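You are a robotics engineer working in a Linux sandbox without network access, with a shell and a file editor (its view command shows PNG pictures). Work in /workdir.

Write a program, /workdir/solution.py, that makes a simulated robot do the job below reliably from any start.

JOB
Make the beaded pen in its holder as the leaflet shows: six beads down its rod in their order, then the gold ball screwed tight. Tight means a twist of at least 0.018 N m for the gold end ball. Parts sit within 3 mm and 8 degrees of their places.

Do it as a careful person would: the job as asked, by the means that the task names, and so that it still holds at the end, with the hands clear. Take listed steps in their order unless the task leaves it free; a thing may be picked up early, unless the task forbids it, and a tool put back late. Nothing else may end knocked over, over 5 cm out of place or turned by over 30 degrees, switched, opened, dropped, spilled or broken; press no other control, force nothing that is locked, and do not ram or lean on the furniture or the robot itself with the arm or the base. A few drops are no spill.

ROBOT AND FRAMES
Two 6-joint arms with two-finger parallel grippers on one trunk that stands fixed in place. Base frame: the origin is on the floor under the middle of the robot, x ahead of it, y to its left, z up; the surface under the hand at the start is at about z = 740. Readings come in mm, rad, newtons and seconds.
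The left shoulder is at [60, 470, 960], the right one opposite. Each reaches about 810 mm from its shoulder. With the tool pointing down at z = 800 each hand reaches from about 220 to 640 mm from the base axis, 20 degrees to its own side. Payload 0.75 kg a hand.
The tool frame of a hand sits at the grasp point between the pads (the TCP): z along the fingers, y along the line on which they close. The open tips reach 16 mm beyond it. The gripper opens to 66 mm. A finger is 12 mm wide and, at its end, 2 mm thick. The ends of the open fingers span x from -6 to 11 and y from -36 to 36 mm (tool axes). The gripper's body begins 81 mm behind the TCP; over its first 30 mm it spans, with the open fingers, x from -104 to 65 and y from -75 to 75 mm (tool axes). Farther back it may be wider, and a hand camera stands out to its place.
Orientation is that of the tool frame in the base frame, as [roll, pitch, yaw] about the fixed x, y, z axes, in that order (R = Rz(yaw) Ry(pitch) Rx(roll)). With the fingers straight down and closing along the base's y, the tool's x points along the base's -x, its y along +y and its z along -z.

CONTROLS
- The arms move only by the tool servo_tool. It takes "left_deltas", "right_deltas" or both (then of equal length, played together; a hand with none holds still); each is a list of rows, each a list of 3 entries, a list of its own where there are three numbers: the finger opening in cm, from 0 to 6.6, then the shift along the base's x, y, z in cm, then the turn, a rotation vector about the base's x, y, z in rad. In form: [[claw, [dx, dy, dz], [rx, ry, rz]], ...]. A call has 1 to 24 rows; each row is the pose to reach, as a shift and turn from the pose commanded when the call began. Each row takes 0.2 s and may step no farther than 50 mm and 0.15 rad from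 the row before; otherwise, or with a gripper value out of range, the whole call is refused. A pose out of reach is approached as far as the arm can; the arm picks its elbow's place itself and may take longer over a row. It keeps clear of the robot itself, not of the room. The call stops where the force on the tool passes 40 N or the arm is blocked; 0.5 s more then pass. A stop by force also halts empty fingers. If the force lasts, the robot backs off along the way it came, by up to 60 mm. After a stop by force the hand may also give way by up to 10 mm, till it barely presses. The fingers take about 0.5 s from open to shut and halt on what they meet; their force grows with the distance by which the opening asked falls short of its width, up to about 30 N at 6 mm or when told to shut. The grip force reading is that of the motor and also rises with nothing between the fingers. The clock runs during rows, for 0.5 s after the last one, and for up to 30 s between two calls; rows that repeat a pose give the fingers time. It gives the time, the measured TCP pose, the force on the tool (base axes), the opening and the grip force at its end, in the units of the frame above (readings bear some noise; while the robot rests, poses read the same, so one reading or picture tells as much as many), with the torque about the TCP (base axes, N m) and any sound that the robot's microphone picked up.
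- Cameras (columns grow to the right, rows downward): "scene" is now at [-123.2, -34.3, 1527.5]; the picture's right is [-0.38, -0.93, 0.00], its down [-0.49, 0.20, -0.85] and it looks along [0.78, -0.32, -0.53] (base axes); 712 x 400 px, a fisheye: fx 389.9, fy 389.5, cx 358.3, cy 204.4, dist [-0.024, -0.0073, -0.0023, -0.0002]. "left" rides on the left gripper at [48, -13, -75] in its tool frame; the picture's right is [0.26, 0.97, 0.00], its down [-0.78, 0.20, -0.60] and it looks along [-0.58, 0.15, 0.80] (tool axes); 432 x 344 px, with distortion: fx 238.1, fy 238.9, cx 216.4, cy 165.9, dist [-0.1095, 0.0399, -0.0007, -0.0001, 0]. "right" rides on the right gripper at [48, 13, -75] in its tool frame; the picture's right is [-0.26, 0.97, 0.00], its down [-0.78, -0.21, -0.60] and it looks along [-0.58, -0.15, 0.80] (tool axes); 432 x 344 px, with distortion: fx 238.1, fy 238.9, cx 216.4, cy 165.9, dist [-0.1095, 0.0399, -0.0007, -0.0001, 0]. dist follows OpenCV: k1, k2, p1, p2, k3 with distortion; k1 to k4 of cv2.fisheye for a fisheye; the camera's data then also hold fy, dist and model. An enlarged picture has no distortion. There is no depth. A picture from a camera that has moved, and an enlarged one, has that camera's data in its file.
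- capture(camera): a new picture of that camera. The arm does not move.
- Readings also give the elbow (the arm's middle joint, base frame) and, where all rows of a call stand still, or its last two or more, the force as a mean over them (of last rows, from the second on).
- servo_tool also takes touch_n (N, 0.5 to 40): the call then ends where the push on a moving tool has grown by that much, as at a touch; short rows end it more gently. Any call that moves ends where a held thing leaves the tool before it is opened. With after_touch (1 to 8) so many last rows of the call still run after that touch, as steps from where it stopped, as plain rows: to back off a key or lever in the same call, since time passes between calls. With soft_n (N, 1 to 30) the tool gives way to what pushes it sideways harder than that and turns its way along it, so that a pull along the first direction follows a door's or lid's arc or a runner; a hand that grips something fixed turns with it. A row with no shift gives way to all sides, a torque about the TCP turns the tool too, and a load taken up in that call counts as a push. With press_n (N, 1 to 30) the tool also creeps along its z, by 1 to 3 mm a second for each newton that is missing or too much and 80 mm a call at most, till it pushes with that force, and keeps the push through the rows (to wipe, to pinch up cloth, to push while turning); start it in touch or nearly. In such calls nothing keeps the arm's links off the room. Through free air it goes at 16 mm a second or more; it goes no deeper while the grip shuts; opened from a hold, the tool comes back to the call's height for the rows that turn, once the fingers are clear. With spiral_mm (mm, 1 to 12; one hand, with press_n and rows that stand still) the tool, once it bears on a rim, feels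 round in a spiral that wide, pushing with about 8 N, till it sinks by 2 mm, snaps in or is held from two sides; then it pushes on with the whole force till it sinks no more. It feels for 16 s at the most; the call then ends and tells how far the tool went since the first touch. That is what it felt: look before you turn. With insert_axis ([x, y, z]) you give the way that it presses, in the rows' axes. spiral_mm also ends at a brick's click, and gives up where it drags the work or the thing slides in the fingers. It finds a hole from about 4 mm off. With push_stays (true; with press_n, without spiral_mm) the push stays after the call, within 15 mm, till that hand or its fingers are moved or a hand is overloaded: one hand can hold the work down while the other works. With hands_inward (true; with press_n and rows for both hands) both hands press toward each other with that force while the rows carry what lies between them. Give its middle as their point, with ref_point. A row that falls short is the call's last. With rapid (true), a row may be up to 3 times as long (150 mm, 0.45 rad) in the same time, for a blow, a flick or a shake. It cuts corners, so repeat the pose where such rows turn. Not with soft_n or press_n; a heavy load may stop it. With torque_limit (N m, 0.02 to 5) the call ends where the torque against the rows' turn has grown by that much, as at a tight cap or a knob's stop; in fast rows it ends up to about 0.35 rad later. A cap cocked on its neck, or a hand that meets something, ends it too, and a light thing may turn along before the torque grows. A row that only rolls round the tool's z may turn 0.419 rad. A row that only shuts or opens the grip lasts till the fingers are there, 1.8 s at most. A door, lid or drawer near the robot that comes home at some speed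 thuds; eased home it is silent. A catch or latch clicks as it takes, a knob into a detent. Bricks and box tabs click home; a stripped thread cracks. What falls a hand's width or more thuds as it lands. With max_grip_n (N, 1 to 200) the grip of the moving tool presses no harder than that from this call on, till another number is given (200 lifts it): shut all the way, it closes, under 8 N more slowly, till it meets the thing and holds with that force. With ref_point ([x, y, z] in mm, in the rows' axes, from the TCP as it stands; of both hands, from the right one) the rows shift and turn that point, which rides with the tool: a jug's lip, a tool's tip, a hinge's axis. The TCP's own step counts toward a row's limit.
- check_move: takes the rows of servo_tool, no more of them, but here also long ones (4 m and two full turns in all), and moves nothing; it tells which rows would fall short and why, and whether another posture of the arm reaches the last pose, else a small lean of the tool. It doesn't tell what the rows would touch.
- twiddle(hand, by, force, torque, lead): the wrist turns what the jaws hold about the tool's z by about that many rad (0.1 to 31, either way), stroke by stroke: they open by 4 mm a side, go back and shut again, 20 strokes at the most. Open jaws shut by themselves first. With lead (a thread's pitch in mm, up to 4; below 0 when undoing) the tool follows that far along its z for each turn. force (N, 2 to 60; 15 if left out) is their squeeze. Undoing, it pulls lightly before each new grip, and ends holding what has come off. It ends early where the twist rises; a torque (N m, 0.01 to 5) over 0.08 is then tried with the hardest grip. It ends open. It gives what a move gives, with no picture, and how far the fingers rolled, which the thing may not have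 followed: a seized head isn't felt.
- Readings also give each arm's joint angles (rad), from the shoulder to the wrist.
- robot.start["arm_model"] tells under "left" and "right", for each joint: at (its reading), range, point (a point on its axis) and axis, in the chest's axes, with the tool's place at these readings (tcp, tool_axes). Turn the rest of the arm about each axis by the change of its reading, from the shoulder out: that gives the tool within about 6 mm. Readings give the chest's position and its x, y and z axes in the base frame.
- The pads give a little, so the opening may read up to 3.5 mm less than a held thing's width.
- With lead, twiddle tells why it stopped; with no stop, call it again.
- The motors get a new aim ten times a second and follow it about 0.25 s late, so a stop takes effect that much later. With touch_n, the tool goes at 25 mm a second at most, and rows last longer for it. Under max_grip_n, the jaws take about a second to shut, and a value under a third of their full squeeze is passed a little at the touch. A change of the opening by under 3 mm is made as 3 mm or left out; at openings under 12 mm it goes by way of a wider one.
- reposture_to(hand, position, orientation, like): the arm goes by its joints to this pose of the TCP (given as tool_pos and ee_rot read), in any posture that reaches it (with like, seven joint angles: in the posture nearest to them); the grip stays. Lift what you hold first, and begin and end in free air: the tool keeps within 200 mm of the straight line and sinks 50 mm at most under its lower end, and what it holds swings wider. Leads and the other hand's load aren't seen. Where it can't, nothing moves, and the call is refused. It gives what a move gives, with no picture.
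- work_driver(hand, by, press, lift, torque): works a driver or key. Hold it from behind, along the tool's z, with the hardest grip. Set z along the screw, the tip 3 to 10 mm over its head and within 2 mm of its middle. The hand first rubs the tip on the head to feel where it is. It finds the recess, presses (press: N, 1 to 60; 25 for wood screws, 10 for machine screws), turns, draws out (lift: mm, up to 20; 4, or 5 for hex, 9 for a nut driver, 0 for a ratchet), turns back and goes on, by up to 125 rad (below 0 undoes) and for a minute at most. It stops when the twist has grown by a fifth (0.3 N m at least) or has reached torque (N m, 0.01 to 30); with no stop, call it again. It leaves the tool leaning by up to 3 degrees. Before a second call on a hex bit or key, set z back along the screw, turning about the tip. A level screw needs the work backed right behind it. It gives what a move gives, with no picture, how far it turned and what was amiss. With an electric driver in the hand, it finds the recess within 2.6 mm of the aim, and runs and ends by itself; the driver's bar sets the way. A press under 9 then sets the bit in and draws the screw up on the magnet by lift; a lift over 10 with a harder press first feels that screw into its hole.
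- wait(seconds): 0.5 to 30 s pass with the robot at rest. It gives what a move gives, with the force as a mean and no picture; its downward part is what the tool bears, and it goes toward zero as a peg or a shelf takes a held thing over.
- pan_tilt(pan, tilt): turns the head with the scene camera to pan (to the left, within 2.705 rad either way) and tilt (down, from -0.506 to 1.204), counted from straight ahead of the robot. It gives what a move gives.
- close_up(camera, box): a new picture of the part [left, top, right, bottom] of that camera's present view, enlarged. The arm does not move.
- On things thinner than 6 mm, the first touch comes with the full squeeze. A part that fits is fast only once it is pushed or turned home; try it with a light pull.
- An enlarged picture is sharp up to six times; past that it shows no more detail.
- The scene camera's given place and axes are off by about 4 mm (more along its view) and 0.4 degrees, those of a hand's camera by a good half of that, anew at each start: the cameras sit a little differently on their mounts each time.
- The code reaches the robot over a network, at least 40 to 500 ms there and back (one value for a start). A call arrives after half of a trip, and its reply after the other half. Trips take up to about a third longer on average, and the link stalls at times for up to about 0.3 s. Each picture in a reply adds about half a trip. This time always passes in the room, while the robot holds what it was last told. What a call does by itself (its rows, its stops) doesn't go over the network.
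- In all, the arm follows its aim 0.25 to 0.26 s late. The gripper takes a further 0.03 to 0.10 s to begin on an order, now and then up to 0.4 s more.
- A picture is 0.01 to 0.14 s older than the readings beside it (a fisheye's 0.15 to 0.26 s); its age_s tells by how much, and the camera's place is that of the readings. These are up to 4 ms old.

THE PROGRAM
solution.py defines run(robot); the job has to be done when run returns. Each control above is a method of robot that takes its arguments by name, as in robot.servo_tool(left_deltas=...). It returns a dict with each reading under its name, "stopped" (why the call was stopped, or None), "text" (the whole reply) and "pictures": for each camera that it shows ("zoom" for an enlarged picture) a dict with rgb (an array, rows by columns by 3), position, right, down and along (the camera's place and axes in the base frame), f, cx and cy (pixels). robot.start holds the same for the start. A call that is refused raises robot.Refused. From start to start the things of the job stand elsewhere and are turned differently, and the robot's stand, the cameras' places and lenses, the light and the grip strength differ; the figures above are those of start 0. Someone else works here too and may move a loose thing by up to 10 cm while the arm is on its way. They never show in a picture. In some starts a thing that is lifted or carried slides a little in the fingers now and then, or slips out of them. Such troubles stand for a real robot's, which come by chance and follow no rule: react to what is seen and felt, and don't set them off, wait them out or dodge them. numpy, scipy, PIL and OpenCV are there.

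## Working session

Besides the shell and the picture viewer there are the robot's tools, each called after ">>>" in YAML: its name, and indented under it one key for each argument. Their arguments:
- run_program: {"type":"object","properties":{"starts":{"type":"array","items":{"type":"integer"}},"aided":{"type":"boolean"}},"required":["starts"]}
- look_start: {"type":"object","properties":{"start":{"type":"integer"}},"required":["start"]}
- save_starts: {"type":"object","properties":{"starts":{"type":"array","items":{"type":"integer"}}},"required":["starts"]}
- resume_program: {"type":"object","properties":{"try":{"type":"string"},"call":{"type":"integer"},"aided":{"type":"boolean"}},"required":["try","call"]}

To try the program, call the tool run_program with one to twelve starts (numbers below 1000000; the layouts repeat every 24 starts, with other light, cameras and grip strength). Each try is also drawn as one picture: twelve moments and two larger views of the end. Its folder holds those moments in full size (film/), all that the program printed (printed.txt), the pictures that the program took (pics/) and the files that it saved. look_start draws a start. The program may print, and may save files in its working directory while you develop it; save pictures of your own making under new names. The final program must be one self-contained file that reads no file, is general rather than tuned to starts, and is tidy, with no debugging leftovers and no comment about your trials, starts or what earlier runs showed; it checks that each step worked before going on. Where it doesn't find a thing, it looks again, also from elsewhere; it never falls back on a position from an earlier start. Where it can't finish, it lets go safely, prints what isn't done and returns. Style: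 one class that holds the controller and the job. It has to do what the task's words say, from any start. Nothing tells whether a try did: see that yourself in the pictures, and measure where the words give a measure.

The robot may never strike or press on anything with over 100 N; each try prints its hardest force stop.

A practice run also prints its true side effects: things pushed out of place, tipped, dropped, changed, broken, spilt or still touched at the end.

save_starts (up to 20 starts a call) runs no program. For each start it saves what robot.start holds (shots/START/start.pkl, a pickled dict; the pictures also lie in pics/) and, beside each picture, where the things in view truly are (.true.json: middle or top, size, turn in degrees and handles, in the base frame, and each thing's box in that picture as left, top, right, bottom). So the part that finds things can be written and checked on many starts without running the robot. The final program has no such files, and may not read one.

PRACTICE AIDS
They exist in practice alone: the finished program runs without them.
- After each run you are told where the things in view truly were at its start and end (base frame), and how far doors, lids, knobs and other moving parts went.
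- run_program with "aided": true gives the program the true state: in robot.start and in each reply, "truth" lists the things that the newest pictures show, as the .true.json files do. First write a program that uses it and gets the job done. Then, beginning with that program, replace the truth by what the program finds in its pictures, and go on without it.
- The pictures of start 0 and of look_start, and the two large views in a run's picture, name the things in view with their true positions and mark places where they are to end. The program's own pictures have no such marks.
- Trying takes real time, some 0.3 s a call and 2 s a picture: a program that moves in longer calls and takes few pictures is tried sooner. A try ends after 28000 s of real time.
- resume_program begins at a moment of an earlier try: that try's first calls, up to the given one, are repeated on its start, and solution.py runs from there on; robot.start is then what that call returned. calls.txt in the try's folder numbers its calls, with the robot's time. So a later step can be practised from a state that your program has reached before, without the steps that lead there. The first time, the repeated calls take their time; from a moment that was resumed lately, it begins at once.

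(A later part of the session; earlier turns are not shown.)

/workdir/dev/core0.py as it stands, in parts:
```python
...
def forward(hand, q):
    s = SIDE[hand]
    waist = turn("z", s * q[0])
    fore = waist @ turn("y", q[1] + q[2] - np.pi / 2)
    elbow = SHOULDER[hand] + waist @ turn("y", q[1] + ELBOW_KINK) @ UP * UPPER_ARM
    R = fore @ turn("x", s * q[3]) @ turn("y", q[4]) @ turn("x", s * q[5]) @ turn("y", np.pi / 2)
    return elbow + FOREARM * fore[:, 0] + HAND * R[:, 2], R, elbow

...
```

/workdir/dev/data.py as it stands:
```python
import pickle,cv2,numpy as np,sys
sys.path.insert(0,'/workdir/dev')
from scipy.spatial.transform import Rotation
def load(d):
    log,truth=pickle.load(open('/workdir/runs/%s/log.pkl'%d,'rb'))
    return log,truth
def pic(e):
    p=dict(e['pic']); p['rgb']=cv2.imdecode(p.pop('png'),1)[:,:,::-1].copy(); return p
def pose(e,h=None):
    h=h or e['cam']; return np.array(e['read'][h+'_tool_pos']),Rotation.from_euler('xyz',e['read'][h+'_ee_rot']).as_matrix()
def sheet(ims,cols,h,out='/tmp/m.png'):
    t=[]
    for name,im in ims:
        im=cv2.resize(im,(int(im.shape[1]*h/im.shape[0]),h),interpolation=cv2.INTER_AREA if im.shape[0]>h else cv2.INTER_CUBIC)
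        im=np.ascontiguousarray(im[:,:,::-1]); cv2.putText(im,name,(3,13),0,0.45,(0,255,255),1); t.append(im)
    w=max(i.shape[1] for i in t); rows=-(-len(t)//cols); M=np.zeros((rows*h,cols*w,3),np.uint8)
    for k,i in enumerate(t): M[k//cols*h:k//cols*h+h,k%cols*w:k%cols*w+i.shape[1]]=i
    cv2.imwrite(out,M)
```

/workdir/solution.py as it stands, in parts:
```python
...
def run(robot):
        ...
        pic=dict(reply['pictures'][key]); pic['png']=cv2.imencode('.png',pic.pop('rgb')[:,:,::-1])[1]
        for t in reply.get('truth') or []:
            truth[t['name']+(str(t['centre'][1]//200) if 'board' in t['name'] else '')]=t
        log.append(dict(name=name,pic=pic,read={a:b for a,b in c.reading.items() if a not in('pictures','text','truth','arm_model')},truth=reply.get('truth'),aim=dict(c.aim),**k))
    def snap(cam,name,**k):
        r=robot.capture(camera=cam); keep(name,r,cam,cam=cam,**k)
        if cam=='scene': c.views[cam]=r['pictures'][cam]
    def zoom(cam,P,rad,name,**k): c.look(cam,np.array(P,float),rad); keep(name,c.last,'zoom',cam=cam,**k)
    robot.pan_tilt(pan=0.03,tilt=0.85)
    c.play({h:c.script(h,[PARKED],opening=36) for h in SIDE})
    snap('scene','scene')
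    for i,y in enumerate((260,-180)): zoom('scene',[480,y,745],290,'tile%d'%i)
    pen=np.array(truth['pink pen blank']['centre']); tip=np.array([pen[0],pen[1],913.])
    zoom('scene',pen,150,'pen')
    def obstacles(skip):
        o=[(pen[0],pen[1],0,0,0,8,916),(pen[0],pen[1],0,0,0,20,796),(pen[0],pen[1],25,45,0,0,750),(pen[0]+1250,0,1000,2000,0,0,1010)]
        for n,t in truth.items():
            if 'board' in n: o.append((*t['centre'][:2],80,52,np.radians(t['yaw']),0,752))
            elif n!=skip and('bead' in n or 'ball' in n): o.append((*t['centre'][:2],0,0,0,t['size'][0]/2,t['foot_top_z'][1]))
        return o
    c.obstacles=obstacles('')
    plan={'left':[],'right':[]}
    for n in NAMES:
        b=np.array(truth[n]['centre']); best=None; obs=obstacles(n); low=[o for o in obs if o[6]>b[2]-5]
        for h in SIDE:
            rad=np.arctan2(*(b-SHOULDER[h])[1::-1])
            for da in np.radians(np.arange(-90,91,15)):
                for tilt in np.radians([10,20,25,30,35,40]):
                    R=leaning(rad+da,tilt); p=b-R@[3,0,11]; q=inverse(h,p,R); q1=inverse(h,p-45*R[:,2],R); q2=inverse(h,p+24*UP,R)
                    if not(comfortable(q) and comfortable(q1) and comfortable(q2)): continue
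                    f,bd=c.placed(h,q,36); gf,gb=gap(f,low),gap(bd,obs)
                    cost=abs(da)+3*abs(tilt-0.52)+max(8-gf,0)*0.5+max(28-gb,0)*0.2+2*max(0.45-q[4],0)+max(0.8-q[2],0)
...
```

View /tmp/m.png

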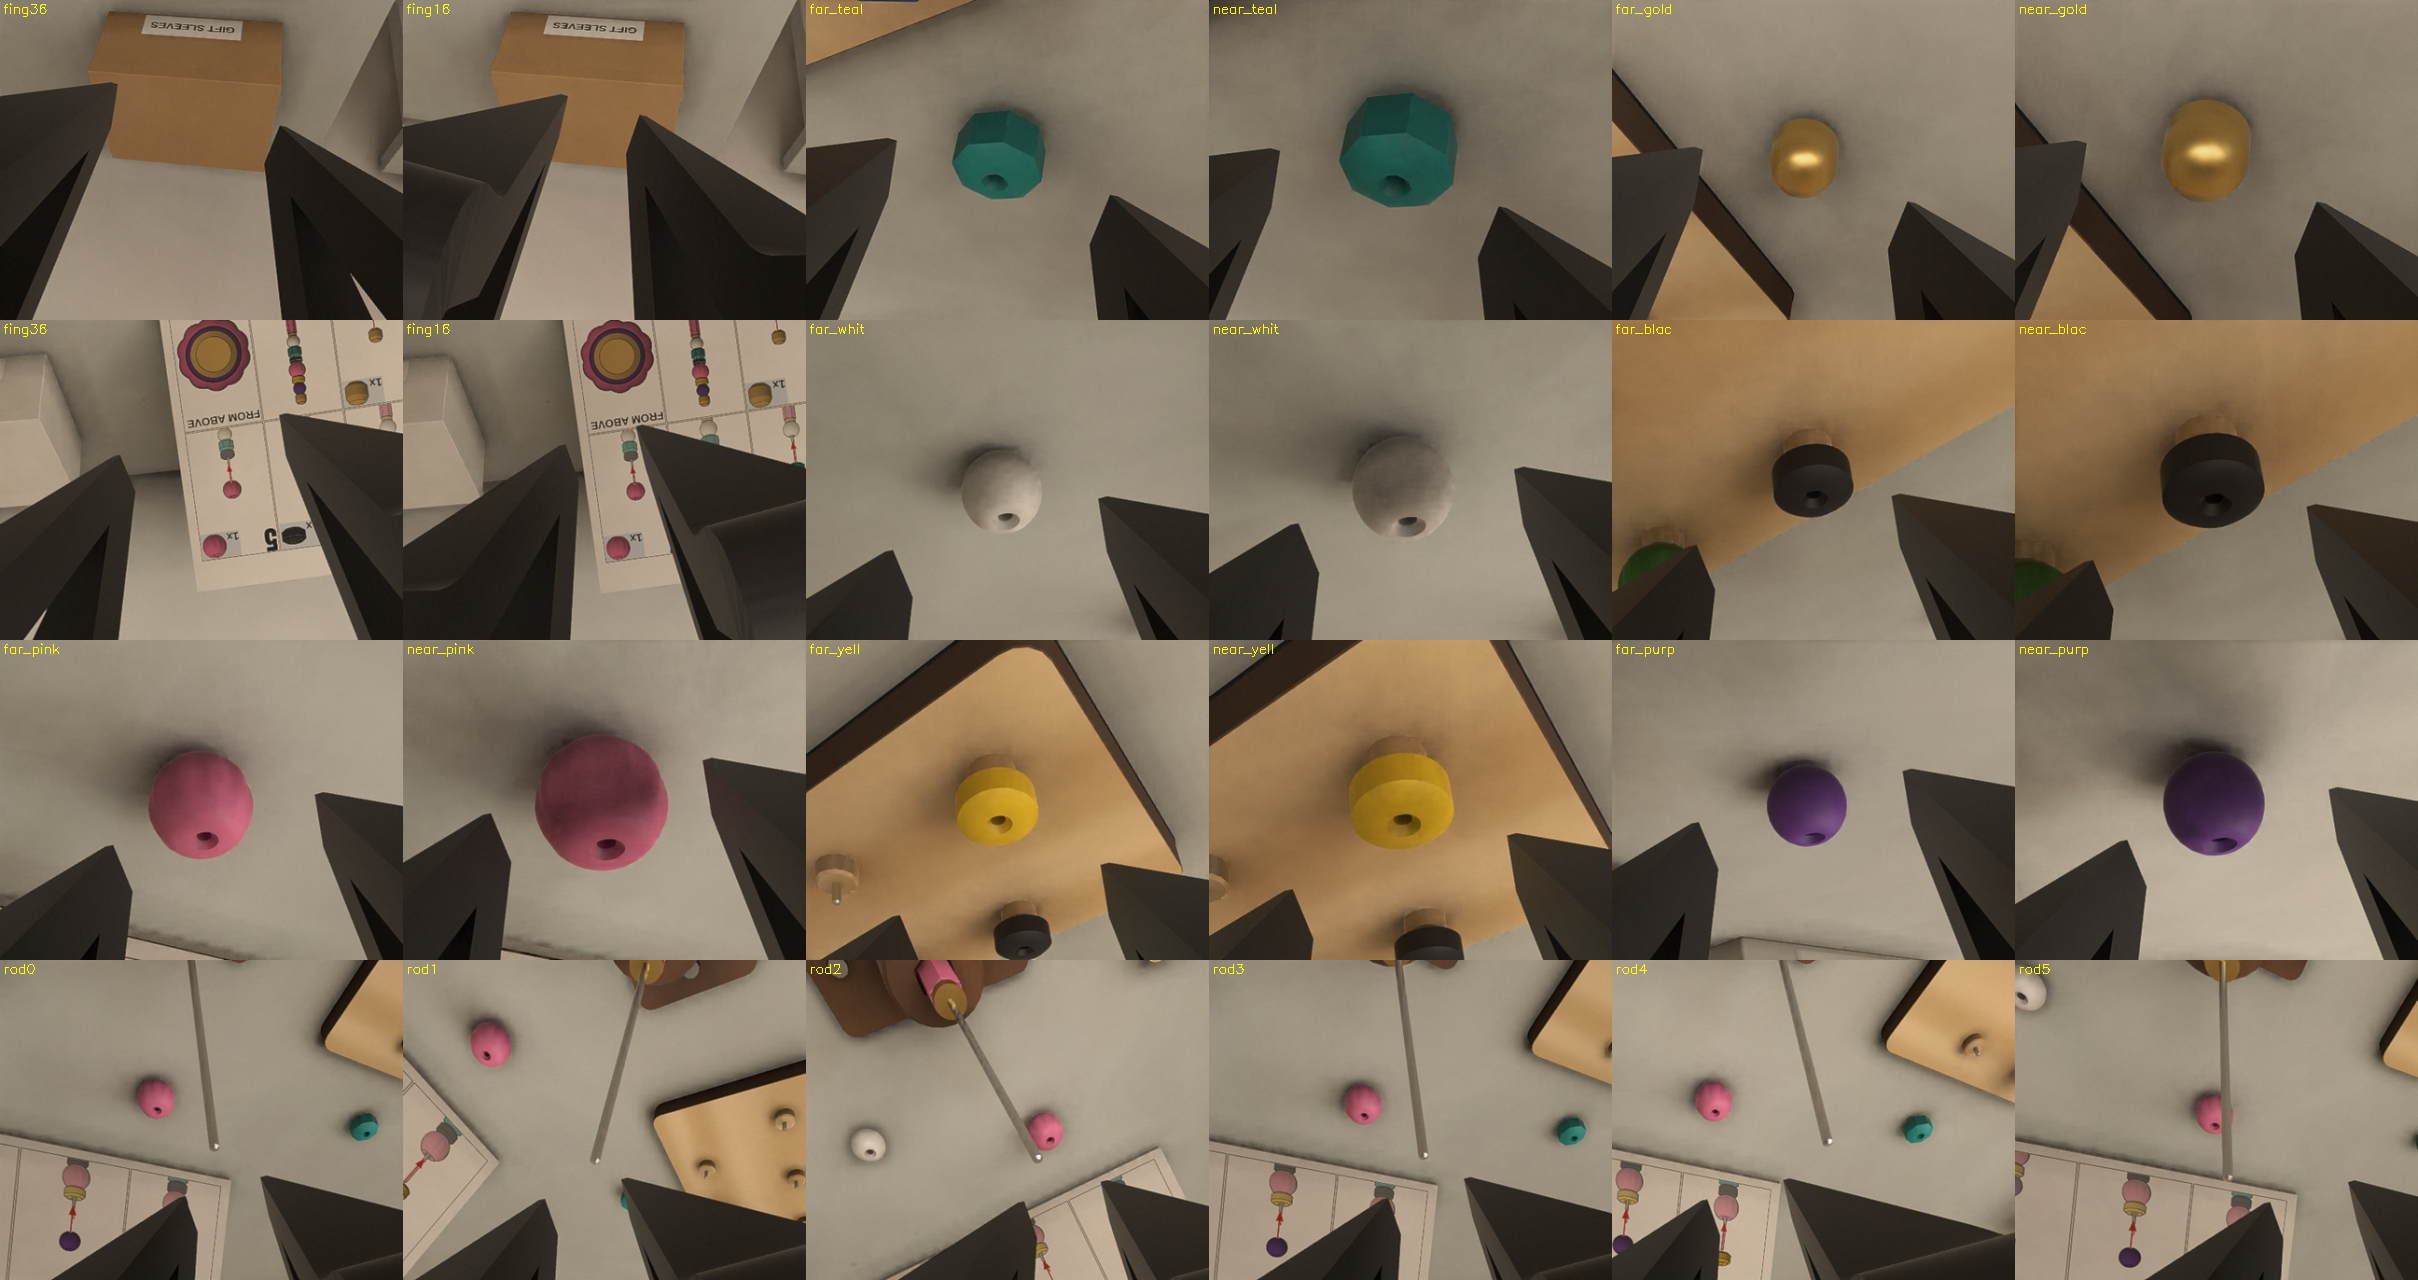

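```bash
cd /workdir; python3 - <<'EOF'
s=open('solution.py').read()
s=s.replace("""    robot.pan_tilt(pan=0.03""","""    import json,glob
    for k in range(12):
        st=pickle.load(open('/workdir/shots/%d/start.pkl'%k,'rb'))
        if np.allclose(st['left_tool_pos'],robot.start['left_tool_pos'],atol=1):
            for f in glob.glob('/workdir/shots/%d/pics/*.true.json'%k):
                for t in json.load(open(f))['things']: truth[t['name']+(str(t['centre'][1]//200) if 'board' in t['name'] else '')]=t
    robot.pan_tilt(pan=0.03""")
s=s.replace("        b=np.array(truth[n]['centre']); best","        if n not in truth: continue\n        b=np.array(truth[n]['centre']); best")
open('solution.py','w').write(s)
import json,glob
for k in range(12):
    n=set()
    for f in glob.glob('shots/%d/pics/*.true.json'%k): n|={t['name'][:6] for t in json.load(open(f))['things']}
    print(k,'pink p' in n,len(n))
EOF
```

```text
0 True 12
1 False 11
2 True 11
3 True 13
4 True 11
5 True 11
6 True 12
7 True 11
8 True 12
9 True 12
10 True 11
11 True 11
```

>>> run_program:
  starts: [0,2,3,4,5,6,8,9,10,11]
  aided: true

```text
start 0: the program ran to its end; ended at 74 s after 79 calls; force stops 0; side effects: none; picture: runs/019_start0/film.png
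truly, at the start (base frame, mm): white round bead middle [358.0, 69.0, 748.0], turned -112.0 degrees; teal faceted bead middle [498.0, 46.0, 747.0], turned 81.0 degrees; black flat bead middle [497.0, -178.0, 763.0], turned -100.0 degrees; pink ribbed bead middle [568.0, 269.0, 751.0], turned -20.0 degrees; yellow flat bead middle [447.0, -142.0, 763.0], turned -100.0 degrees; purple round bead middle [428.0, 247.0, 748.0], turned 2.0 degrees; gold end ball middle [548.0, 152.0, 760.0], turned -100.0 degrees; pink pen blank middle [475.0, -40.0, 829.0], turned -90.0 degrees; bead board middle [536.0, 163.0, 752.0], turned -110.0 degrees; blue faceted bead middle [572.0, 179.0, 765.0], turned -110.0 degrees; red round bead middle [429.0, -249.0, 766.0], turned -100.0 degrees; bead board middle [465.0, -200.0, 752.0], turned -100.0 degrees; green ribbed bead middle [488.0, -232.0, 769.0], turned -100.0 degrees
truly, at the end (base frame, mm): teal faceted bead middle [498.0, 46.0, 747.0], turned 81.0 degrees; black flat bead middle [497.0, -178.0, 763.0], turned -100.0 degrees; yellow flat bead middle [447.0, -142.0, 763.0], turned -100.0 degrees; gold end ball middle [548.0, 152.0, 760.0], turned -100.0 degrees; white supply box middle [550.0, 460.0, 767.0], turned -87.0 degrees; brown supply box middle [560.0, -540.0, 767.0], turned -94.0 degrees; red round bead middle [429.0, -249.0, 766.0], turned -100.0 degrees; green ribbed bead middle [488.0, -232.0, 769.0], turned -100.0 degrees; bead board middle [465.0, -200.0, 752.0], turned -100.0 degrees; blue faceted bead middle [572.0, 179.0, 765.0], turned -110.0 degrees
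white  right [ 0.1  0.  30.  76.7 69.2]
teal f left [ 0.1  0.  30.   9.5 41.9]
black  right [  0.5 -30.   30.    8.2  42.9]
pink r left [  0.5 -30.   30.    8.9  71.3]
yellow right [ 0.5  0.  20.  25.9 35.3]
purple left [  0.8 -30.   30.   59.1 104.6]
gold e left [ 0.8 45.  30.  11.  45. ]

start 2: the program ran to its end; ended at 72 s after 79 calls; force stops 0; side effects: none; picture: runs/019_start2/film.png
truly, at the start (base frame, mm): white round bead middle [574.0, 86.0, 748.0], turned -33.0 degrees; teal faceted bead middle [415.0, 234.0, 747.0], turned 158.0 degrees; black flat bead middle [533.0, -154.0, 763.0], turned -64.0 degrees; pink ribbed bead middle [651.0, 104.0, 751.0], turned 24.0 degrees; yellow flat bead middle [470.0, -155.0, 763.0], turned -64.0 degrees; gold end ball middle [412.0, 198.0, 748.0], turned -9.0 degrees; pink pen blank middle [525.0, 10.0, 829.0], turned -90.0 degrees; bead board middle [520.0, -191.0, 752.0], turned -64.0 degrees; red round bead middle [519.0, -252.0, 766.0], turned -64.0 degrees; green ribbed bead middle [557.0, -203.0, 769.0], turned -64.0 degrees; bead board middle [525.0, 195.0, 752.0], turned -90.0 degrees; blue faceted bead middle [553.0, 222.0, 765.0], turned -90.0 degrees
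truly, at the end (base frame, mm): white round bead middle [567.0, 83.0, 748.0], turned -26.0 degrees; black flat bead middle [533.0, -154.0, 763.0], turned -64.0 degrees; pink ribbed bead middle [651.0, 104.0, 751.0], turned 24.0 degrees; yellow flat bead middle [470.0, -155.0, 763.0], turned -64.0 degrees; white supply box middle [600.0, 510.0, 767.0], turned -87.0 degrees; brown supply box middle [610.0, -490.0, 767.0], turned -94.0 degrees; red round bead middle [519.0, -252.0, 766.0], turned -64.0 degrees; green ribbed bead middle [557.0, -203.0, 769.0], turned -64.0 degrees; bead board middle [525.0, 195.0, 752.0], turned -90.0 degrees; bead board middle [520.0, -191.0, 752.0], turned -64.0 degrees
white  left [  0.5 -30.   30.   10.6  33. ]
teal f left [  0.8 -30.   30.   15.3  77.7]
black  right [ 0.3  0.  25.  10.4 43.5]
pink r left [ 0.3  0.  35.  23.  28.6]
yellow right [ 0.5  0.  25.  37.2 74.2]
purple right [  0.8 -30.   30.    7.7  28.9]
gold e left [  0.8 -45.   30.    9.9  45.5]

start 3: the program ran to its end; ended at 65 s after 65 calls; force stops 0; side effects: none; picture: runs/019_start3/film.png
truly, at the start (base frame, mm): white round bead middle [423.0, 52.0, 749.0], turned -47.0 degrees; teal faceted bead middle [463.0, 375.0, 747.0], turned 102.0 degrees; black flat bead middle [549.0, -145.0, 763.0], turned -102.0 degrees; pink ribbed bead middle [617.0, 127.0, 751.0], turned 36.0 degrees; yellow flat bead middle [500.0, -107.0, 763.0], turned -102.0 degrees; purple round bead middle [400.0, -33.0, 748.0], turned 105.0 degrees; gold end ball middle [601.0, 272.0, 748.0], turned 33.0 degrees; red round bead middle [477.0, -213.0, 766.0], turned -102.0 degrees; green ribbed bead middle [538.0, -198.0, 769.0], turned -102.0 degrees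; bead board middle [516.0, -166.0, 752.0], turned -102.0 degrees; pink pen blank middle [525.0, 60.0, 829.0], turned -90.0 degrees; brown supply box middle [610.0, -440.0, 767.0], turned -94.0 degrees; bead board middle [525.0, 245.0, 752.0], turned -90.0 degrees; blue faceted bead middle [553.0, 272.0, 765.0], turned -90.0 degrees
truly, at the end (base frame, mm): black flat bead middle [549.0, -145.0, 763.0], turned -102.0 degrees; pink ribbed bead middle [617.0, 127.0, 751.0], turned 36.0 degrees; yellow flat bead middle [500.0, -107.0, 763.0], turned -102.0 degrees; brown supply box middle [610.0, -440.0, 767.0], turned -94.0 degrees; white supply box middle [600.0, 560.0, 767.0], turned -87.0 degrees; red round bead middle [477.0, -213.0, 766.0], turned -102.0 degrees; bead board middle [525.0, 245.0, 752.0], turned -90.0 degrees; green ribbed bead middle [538.0, -198.0, 769.0], turned -102.0 degrees
white  right [ 0.   0.  30.  36.3 40.1]
teal f left [  0.8 -30.   30.   35.4 107.9]
black  right [ 0.6 30.  30.  12.1 27.5]
pink r left [  0.3 -15.   30.   35.   36. ]
yellow right [ 0.3  0.  25.  26.5 62.8]
purple left [ 0.1  0.  30.  28.8 56.6]
gold e left [ 0.8 15.  20.   8.1 28.1]

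start 4: the program ran to its end; ended at 65 s after 79 calls; force stops 0; side effects: none; picture: runs/019_start4/film.png
truly, at the start (base frame, mm): white round bead middle [382.0, -209.0, 748.0], turned -68.0 degrees; black flat bead middle [561.0, -220.0, 763.0], turned -66.0 degrees; pink ribbed bead middle [538.0, -104.0, 751.0], turned -39.0 degrees; yellow flat bead middle [499.0, -218.0, 763.0], turned -66.0 degrees; purple round bead middle [538.0, 18.0, 748.0], turned -65.0 degrees; gold end ball middle [429.0, 252.0, 748.0], turned 66.0 degrees; pink pen blank middle [475.0, -40.0, 829.0], turned -90.0 degrees; bead board middle [539.0, 129.0, 752.0], turned -121.0 degrees; blue faceted bead middle [577.0, 138.0, 765.0], turned -121.0 degrees; red round bead middle [543.0, -316.0, 766.0], turned -66.0 degrees; bead board middle [546.0, -256.0, 752.0], turned -66.0 degrees; green ribbed bead middle [583.0, -269.0, 769.0], turned -66.0 degrees
truly, at the end (base frame, mm): black flat bead middle [561.0, -220.0, 763.0], turned -66.0 degrees; pink ribbed bead middle [538.0, -104.0, 751.0], turned -39.0 degrees; yellow flat bead middle [499.0, -218.0, 763.0], turned -66.0 degrees; purple round bead middle [538.0, 18.0, 748.0], turned -65.0 degrees; red round bead middle [543.0, -316.0, 766.0], turned -66.0 degrees; white supply box middle [550.0, 460.0, 767.0], turned -87.0 degrees; brown supply box middle [560.0, -540.0, 767.0], turned -94.0 degrees; green ribbed bead middle [583.0, -269.0, 769.0], turned -66.0 degrees; bead board middle [546.0, -256.0, 752.0], turned -66.0 degrees
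white  right [  0.8 -30.   30.   76.8 135.2]
teal f left [ 0.7  0.  20.  31.1 41.8]
black  right [ 0.3  0.  25.  10.7 42. ]
pink r right [ 0.3 15.  30.  15.9 40.1]
yellow right [ 0.5  0.  20.  37.6 71.8]
purple left [  1.1 -30.   25.    7.6  39.9]
gold e left [  0.8 -30.   30.   35.8  97.3]

start 5: the program ran to its end; ended at 77 s after 79 calls; force stops 0; side effects: none; picture: runs/019_start5/film.png
truly, at the start (base frame, mm): teal faceted bead middle [376.0, 23.0, 747.0], turned -12.0 degrees; black flat bead middle [427.0, -120.0, 763.0], turned -61.0 degrees; pink ribbed bead middle [352.0, 130.0, 751.0], turned -67.0 degrees; yellow flat bead middle [365.0, -124.0, 763.0], turned -61.0 degrees; purple round bead middle [399.0, 157.0, 748.0], turned 141.0 degrees; gold end ball middle [554.0, 229.0, 748.0], turned 86.0 degrees; blue faceted bead middle [481.0, 251.0, 765.0], turned -83.0 degrees; bead board middle [456.0, 221.0, 752.0], turned -83.0 degrees; green ribbed bead middle [454.0, -167.0, 769.0], turned -61.0 degrees; pink pen blank middle [475.0, 60.0, 829.0], turned -90.0 degrees; red round bead middle [418.0, -218.0, 766.0], turned -61.0 degrees; bead board middle [416.0, -157.0, 752.0], turned -61.0 degrees
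truly, at the end (base frame, mm): white round bead middle [577.0, 55.0, 748.0], turned -50.0 degrees; black flat bead middle [427.0, -120.0, 763.0], turned -61.0 degrees; pink ribbed bead middle [352.0, 130.0, 751.0], turned -67.0 degrees; gold end ball middle [554.0, 229.0, 748.0], turned 86.0 degrees; brown supply box middle [560.0, -440.0, 767.0], turned -94.0 degrees; white supply box middle [550.0, 560.0, 767.0], turned -87.0 degrees; red round bead middle [418.0, -218.0, 766.0], turned -61.0 degrees; bead board middle [456.0, 221.0, 752.0], turned -83.0 degrees; green ribbed bead middle [454.0, -167.0, 769.0], turned -61.0 degrees
white  left [  1.3 -45.   40.   40.2  36.9]
teal f right [ 0.2  0.  30.  49.9 53.1]
black  left [ 0.2  0.  30.  16.9 54. ]
pink r right [ 0.   0.  30.  29.3 64.2]
yellow left [ 0.   0.  30.  29.1 69.2]
purple left [ 3.2 45.  30.   3.2 30.8]
gold e left [  0.8 -30.   25.   13.9  29.7]

start 6: the program ran to its end; ended at 90 s after 79 calls; force stops 0; side effects: none; picture: runs/019_start6/film.png
truly, at the start (base frame, mm): white round bead middle [578.0, -120.0, 748.0], turned 9.0 degrees; teal faceted bead middle [533.0, 12.0, 747.0], turned -83.0 degrees; black flat bead middle [507.0, -175.0, 763.0], turned -87.0 degrees; pink ribbed bead middle [369.0, -3.0, 751.0], turned 70.0 degrees; yellow flat bead middle [449.0, -151.0, 763.0], turned -87.0 degrees; purple round bead middle [392.0, -119.0, 748.0], turned -156.0 degrees; gold end ball middle [370.0, 134.0, 748.0], turned -102.0 degrees; red round bead middle [455.0, -259.0, 766.0], turned -87.0 degrees; green ribbed bead middle [509.0, -229.0, 769.0], turned -87.0 degrees; bead board middle [480.0, -203.0, 752.0], turned -87.0 degrees; pink pen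 blank middle [475.0, -40.0, 829.0], turned -90.0 degrees; bead board middle [475.0, 145.0, 752.0], turned -90.0 degrees; blue faceted bead middle [503.0, 172.0, 765.0], turned -90.0 degrees
truly, at the end (base frame, mm): white round bead middle [578.0, -120.0, 748.0], turned 9.0 degrees; teal faceted bead middle [533.0, 12.0, 747.0], turned -83.0 degrees; black flat bead middle [507.0, -175.0, 763.0], turned -87.0 degrees; pink ribbed bead middle [369.0, -3.0, 751.0], turned 70.0 degrees; yellow flat bead middle [449.0, -151.0, 763.0], turned -87.0 degrees; white supply box middle [550.0, 460.0, 767.0], turned -87.0 degrees; red round bead middle [455.0, -259.0, 766.0], turned -87.0 degrees; brown supply box middle [560.0, -540.0, 767.0], turned -94.0 degrees; green ribbed bead middle [509.0, -229.0, 769.0], turned -87.0 degrees; bead board middle [480.0, -203.0, 752.0], turned -87.0 degrees
white  right [  0.5 -15.   25.   26.9  28.5]
teal f left [  0.5 -30.   30.    8.6  32. ]
black  right [  0.5 -30.   30.   11.2  36. ]
pink r left [ 0.3  0.  25.  50.8 51. ]
yellow right [ 0.5  0.  20.  29.3 45.1]
purple left [ 0.   0.  30.  14.8 29.1]
gold e right [ 0.   0.  30.  29.3 67.6]

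start 8: the program ran to its end; ended at 85 s after 79 calls; force stops 0; side effects: none; picture: runs/019_start8/film.png
truly, at the start (base frame, mm): white round bead middle [385.0, 72.0, 748.0], turned 173.0 degrees; teal faceted bead middle [435.0, 216.0, 747.0], turned -169.0 degrees; pink ribbed bead middle [528.0, 132.0, 751.0], turned -123.0 degrees; yellow flat bead middle [463.0, -94.0, 763.0], turned -68.0 degrees; purple round bead middle [408.0, -13.0, 748.0], turned -71.0 degrees; gold end ball middle [396.0, 129.0, 748.0], turned 121.0 degrees; pink pen blank middle [475.0, 60.0, 829.0], turned -90.0 degrees; red round bead middle [504.0, -195.0, 766.0], turned -68.0 degrees; green ribbed bead middle [546.0, -149.0, 769.0], turned -68.0 degrees; bead board middle [510.0, -134.0, 752.0], turned -68.0 degrees; bead board middle [492.0, 254.0, 752.0], turned -77.0 degrees; blue faceted bead middle [513.0, 287.0, 765.0], turned -77.0 degrees; brown supply box middle [560.0, -440.0, 767.0], turned -94.0 degrees
truly, at the end (base frame, mm): black flat bead middle [525.0, -99.0, 763.0], turned -68.0 degrees; pink ribbed bead middle [528.0, 132.0, 751.0], turned -123.0 degrees; yellow flat bead middle [463.0, -94.0, 763.0], turned -68.0 degrees; brown supply box middle [560.0, -440.0, 767.0], turned -94.0 degrees; white supply box middle [550.0, 560.0, 767.0], turned -87.0 degrees; bead board middle [492.0, 254.0, 752.0], turned -77.0 degrees; red round bead middle [504.0, -195.0, 766.0], turned -68.0 degrees; green ribbed bead middle [546.0, -149.0, 769.0], turned -68.0 degrees
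white  right [ 0.   0.  30.  30.9 49. ]
teal f left [ 2.9 45.  30.   3.8 60.9]
black  right [  0.3 -15.   30.   11.4  37. ]
pink r left [ 0.3  0.  30.  13.1 28.9]
yellow left [ 0.2  0.  30.  33.1 44.3]
purple right [ 0.3  0.  25.  32.5 31.3]
gold e right [ 0.3  0.  35.  15.4 28.6]
tight route -0.49735801775538135

start 9: the program ran to its end; ended at 65 s after 65 calls; force stops 0; side effects: none; picture: runs/019_start9/film.png
truly, at the start (base frame, mm): white round bead middle [401.0, -14.0, 748.0], turned -176.0 degrees; teal faceted bead middle [515.0, 142.0, 747.0], turned -144.0 degrees; black flat bead middle [546.0, -73.0, 763.0], turned -60.0 degrees; pink ribbed bead middle [592.0, 148.0, 751.0], turned 51.0 degrees; yellow flat bead middle [484.0, -77.0, 763.0], turned -60.0 degrees; purple round bead middle [438.0, 140.0, 748.0], turned -179.0 degrees; gold end ball middle [492.0, 350.0, 748.0], turned -139.0 degrees; blue faceted bead middle [553.0, 272.0, 765.0], turned -90.0 degrees; bead board middle [525.0, 245.0, 752.0], turned -90.0 degrees; pink pen blank middle [525.0, 60.0, 829.0], turned -90.0 degrees; red round bead middle [537.0, -171.0, 766.0], turned -60.0 degrees; bead board middle [535.0, -111.0, 752.0], turned -60.0 degrees; green ribbed bead middle [573.0, -120.0, 769.0], turned -60.0 degrees
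truly, at the end (base frame, mm): black flat bead middle [546.0, -73.0, 763.0], turned -60.0 degrees; pink ribbed bead middle [592.0, 148.0, 751.0], turned 51.0 degrees; brown supply box middle [610.0, -440.0, 767.0], turned -94.0 degrees; white supply box middle [600.0, 560.0, 767.0], turned -87.0 degrees; bead board middle [525.0, 245.0, 752.0], turned -90.0 degrees; red round bead middle [537.0, -171.0, 766.0], turned -60.0 degrees
white  left [ 0.2  0.  30.  65.1 76.3]
teal f left [  3.3 -45.   30.    3.   28.4]
black  right [ 0.   0.  30.   9.7 40.5]
pink r left [ 0.   0.  30.  12.4 35.6]
yellow left [ 0.1  0.  30.  31.5 36.7]
purple left [ 0.6  0.  20.  17.7 37.9]
gold e left [  0.8 -45.   30.    8.7  90.3]

start 10: the program ran to its end; ended at 96 s after 79 calls; force stops 0; side effects: none; picture: runs/019_start10/film.png
truly, at the start (base frame, mm): white round bead middle [480.0, -80.0, 748.0], turned -98.0 degrees; teal faceted bead middle [565.0, 61.0, 747.0], turned 21.0 degrees; black flat bead middle [452.0, -170.0, 763.0], turned -95.0 degrees; pink ribbed bead middle [450.0, 320.0, 751.0], turned 12.0 degrees; yellow flat bead middle [399.0, -139.0, 763.0], turned -95.0 degrees; purple round bead middle [475.0, 77.0, 748.0], turned -52.0 degrees; red round bead middle [390.0, -247.0, 766.0], turned -95.0 degrees; green ribbed bead middle [448.0, -224.0, 769.0], turned -95.0 degrees; bead board middle [422.0, -195.0, 752.0], turned -95.0 degrees; pink pen blank middle [475.0, 10.0, 829.0], turned -90.0 degrees; bead board middle [475.0, 195.0, 752.0], turned -90.0 degrees; blue faceted bead middle [503.0, 222.0, 765.0], turned -90.0 degrees
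truly, at the end (base frame, mm): white round bead middle [480.0, -80.0, 748.0], turned -98.0 degrees; teal faceted bead middle [565.0, 61.0, 747.0], turned 21.0 degrees; black flat bead middle [452.0, -170.0, 763.0], turned -95.0 degrees; purple round bead middle [475.0, 77.0, 748.0], turned -52.0 degrees; brown supply box middle [560.0, -490.0, 767.0], turned -94.0 degrees; white supply box middle [550.0, 510.0, 767.0], turned -87.0 degrees; green ribbed bead middle [448.0, -224.0, 769.0], turned -95.0 degrees; red round bead middle [390.0, -247.0, 766.0], turned -95.0 degrees; bead board middle [422.0, -195.0, 752.0], turned -95.0 degrees; bead board middle [475.0, 195.0, 752.0], turned -90.0 degrees
white  right [  0.5 -15.   25.    8.9  31.6]
teal f left [  0.3 -15.   30.   27.2  29.8]
black  right [  0.6 -30.   30.    8.6  41.8]
pink r left [ 0.8 30.  30.  15.4 60.3]
yellow left [ 0.3  0.  35.  37.2 58.6]
purple left [  1.4 -30.   35.    9.1  24.8]
gold e left [ 0.8 30.  30.  11.3 36.1]

start 11: the program ran to its end; ended at 77 s after 79 calls; force stops 0; side effects: none; picture: runs/019_start11/film.png
truly, at the start (base frame, mm): teal faceted bead middle [428.0, -32.0, 747.0], turned -82.0 degrees; black flat bead middle [411.0, -182.0, 763.0], turned -127.0 degrees; pink ribbed bead middle [576.0, 169.0, 751.0], turned 28.0 degrees; yellow flat bead middle [383.0, -127.0, 763.0], turned -127.0 degrees; purple round bead middle [379.0, 32.0, 748.0], turned 69.0 degrees; gold end ball middle [466.0, 85.0, 748.0], turned -54.0 degrees; pink pen blank middle [475.0, 10.0, 829.0], turned -90.0 degrees; bead board middle [475.0, 195.0, 752.0], turned -90.0 degrees; blue faceted bead middle [503.0, 222.0, 765.0], turned -90.0 degrees; red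 round bead middle [318.0, -213.0, 766.0], turned -127.0 degrees; green ribbed bead middle [379.0, -226.0, 769.0], turned -127.0 degrees; bead board middle [373.0, -187.0, 752.0], turned -127.0 degrees
truly, at the end (base frame, mm): white round bead middle [485.0, -57.0, 748.0], turned -84.0 degrees; black flat bead middle [411.0, -182.0, 763.0], turned -127.0 degrees; pink ribbed bead middle [576.0, 169.0, 751.0], turned 28.0 degrees; brown supply box middle [560.0, -490.0, 767.0], turned -94.0 degrees; white supply box middle [550.0, 510.0, 767.0], turned -87.0 degrees; green ribbed bead middle [379.0, -226.0, 769.0], turned -127.0 degrees; bead board middle [475.0, 195.0, 752.0], turned -90.0 degrees
white  right [ 1.4 30.  35.   9.3 25.2]
teal f right [  1.1 -30.   40.   14.7  33.4]
black  right [ 0.7  0.  20.  17.7 38.6]
pink r left [ 0.3 15.  30.  20.6 30.7]
yellow left [ 0.   0.  30.  47.3 63.1]
purple right [ 0.2  0.  30.  31.8 58.1]
gold e left [  1.7 -45.   35.    7.7  25.6]
```

```bash
cd /workdir
cat >> dev/data.py <<'EOF'
RUNS=['019_start%d'%k if k not in(1,7) else '018_start%d'%k for k in range(12)]
EOF
python3 - <<'EOF'
import sys; sys.path.insert(0,'dev')
from data import *
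from core0 import *
ims=[]
for k in (2,5):
    log,truth=load(RUNS[k])
    for e in log:
        if 'whit' in e['name']: ims.append((e['name'],pic(e)['rgb']))
        if e['name'][:3] in('far','nea'):
            h=e['cam']; p,R=pose(e); w=[t['centre'] for t in e['truth'] if 'white r' in t['name']]
            print(k,e['name'],h,p,(p-forward(h,e['aim'][h])[0]).round(1),w)
sheet(ims,3,300)
EOF
```

```text
2 far_whit left [558.2 113.8 794.7] [-5.8  4.5 -3.3] [[574.0, 86.0, 748.0]]
2 near_whit left [567.   93.2 779.1] [-5.9  4.5 -3.9] [[574.0, 86.0, 748.0]]
2 far_teal left [402.2 255.  803.7] [-1.5 -1.8  6.7] [[567.0, 83.0, 748.0]]
2 near_teal left [409.2 240.1 785.7] [-4.5  3.5  3.7] [[567.0, 83.0, 748.0]]
2 far_pink left [621.2 125.  793.6] [-4.6  5.4 -5. ] [[567.0, 83.0, 748.0]]
2 near_pink left [643.6 112.1 779.9] [-4.1  6.1 -5.8] [[567.0, 83.0, 748.0]]
2 far_gold left [406.  221.7 805. ] [-2.8 -1.5  7. ] []
2 near_gold left [405.3 204.5 786.5] [-6.3  3.6  3.5] []
2 far_blac right [ 514.8 -166.   819.1] [-0.8 -0.4  4.1] []
2 near_blac right [ 525.2 -159.2  796.3] [-6.2 -4.1 -1.9] []
2 far_yell right [ 451.8 -169.5  808.9] [-1.6 -1.7 -6.1] []
2 near_yell right [ 462.1 -162.5  798. ] [-6.4 -6.3 -0.2] []
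2 far_purp right [454.9  47.4 799.2] [ 0.5 -3.2  1.2] [[567.0, 83.0, 748.0]]
2 near_purp right [470.5  54.3 776.8] [-4.8 -4.6 -6.2] [[567.0, 83.0, 748.0]]
5 far_whit left [571.9  90.8 785.8] [-4.3  2.3 -7. ] [[580.0, 55.0, 748.0]]
5 near_whit left [575.2  62.  774.3] [-4.3  2.3 -8.1] [[579.0, 54.0, 748.0]]
5 far_blac left [412.8 -93.9 809.2] [-0.8  4.5 -3.8] []
5 near_blac left [ 423.8 -112.   789.3] [-1.7  5.5 -8.7] []
5 far_yell left [352.5 -94.8 794.8] [ -0.9   6.6 -18.2] []
5 near_yell left [ 362.2 -113.5  792.4] [-1.5  7.9 -5.6] []
5 far_purp left [372.7 157.8 793.2] [-0.9  1.8 -4.8] []
5 near_purp left [391.9 161.7 784.6] [-4.2  4.8  1.6] []
5 far_gold left [535.9 247.8 798.4] [-6.4  1.4 -1.6] []
5 near_gold left [546.7 235.9 780.8] [-6.2  5.3 -2.4] []
5 far_teal right [360.4  -1.5 799.2] [-1.9 -3.1  2.2] [[577.0, 55.0, 748.0]]
5 near_teal right [370.1  13.2 780.2] [-4.3 -7.4 -1.8] [[577.0, 55.0, 748.0]]
5 far_pink right [338.6 102.6 797.9] [-2.3 -4.6 -3.1] [[577.0, 55.0, 748.0]]
5 near_pink right [347.9 121.2 782.3] [-2.8 -6.2 -3.7] [[577.0, 55.0, 748.0]]
```

View /tmp/m.png

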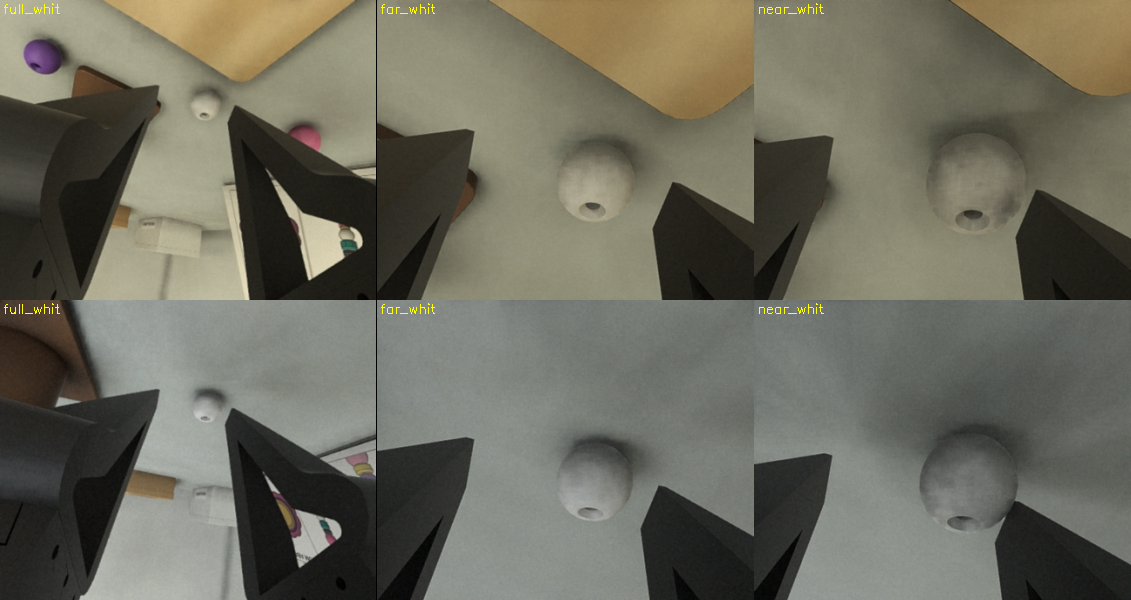

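```bash
cd /workdir; python3 - <<'EOF'
import sys; sys.path.insert(0,'dev')
from data import *
ims=[]
for k,names in ((3,['whit','teal','blac','pink','yell','gold']),(0,['pink','gold']),(11,['pink','gold','blac','purp'])):
    log,truth=load(RUNS[k])
    for n in names:
        e=[e for e in log if e['name']=='near_'+n][0]; im=pic(e)['rgb']
        ims.append(('%d %s'%(k,n),im[130:620,110:600]))
sheet(ims,4,400)
EOF
```

```text
(no output)
```

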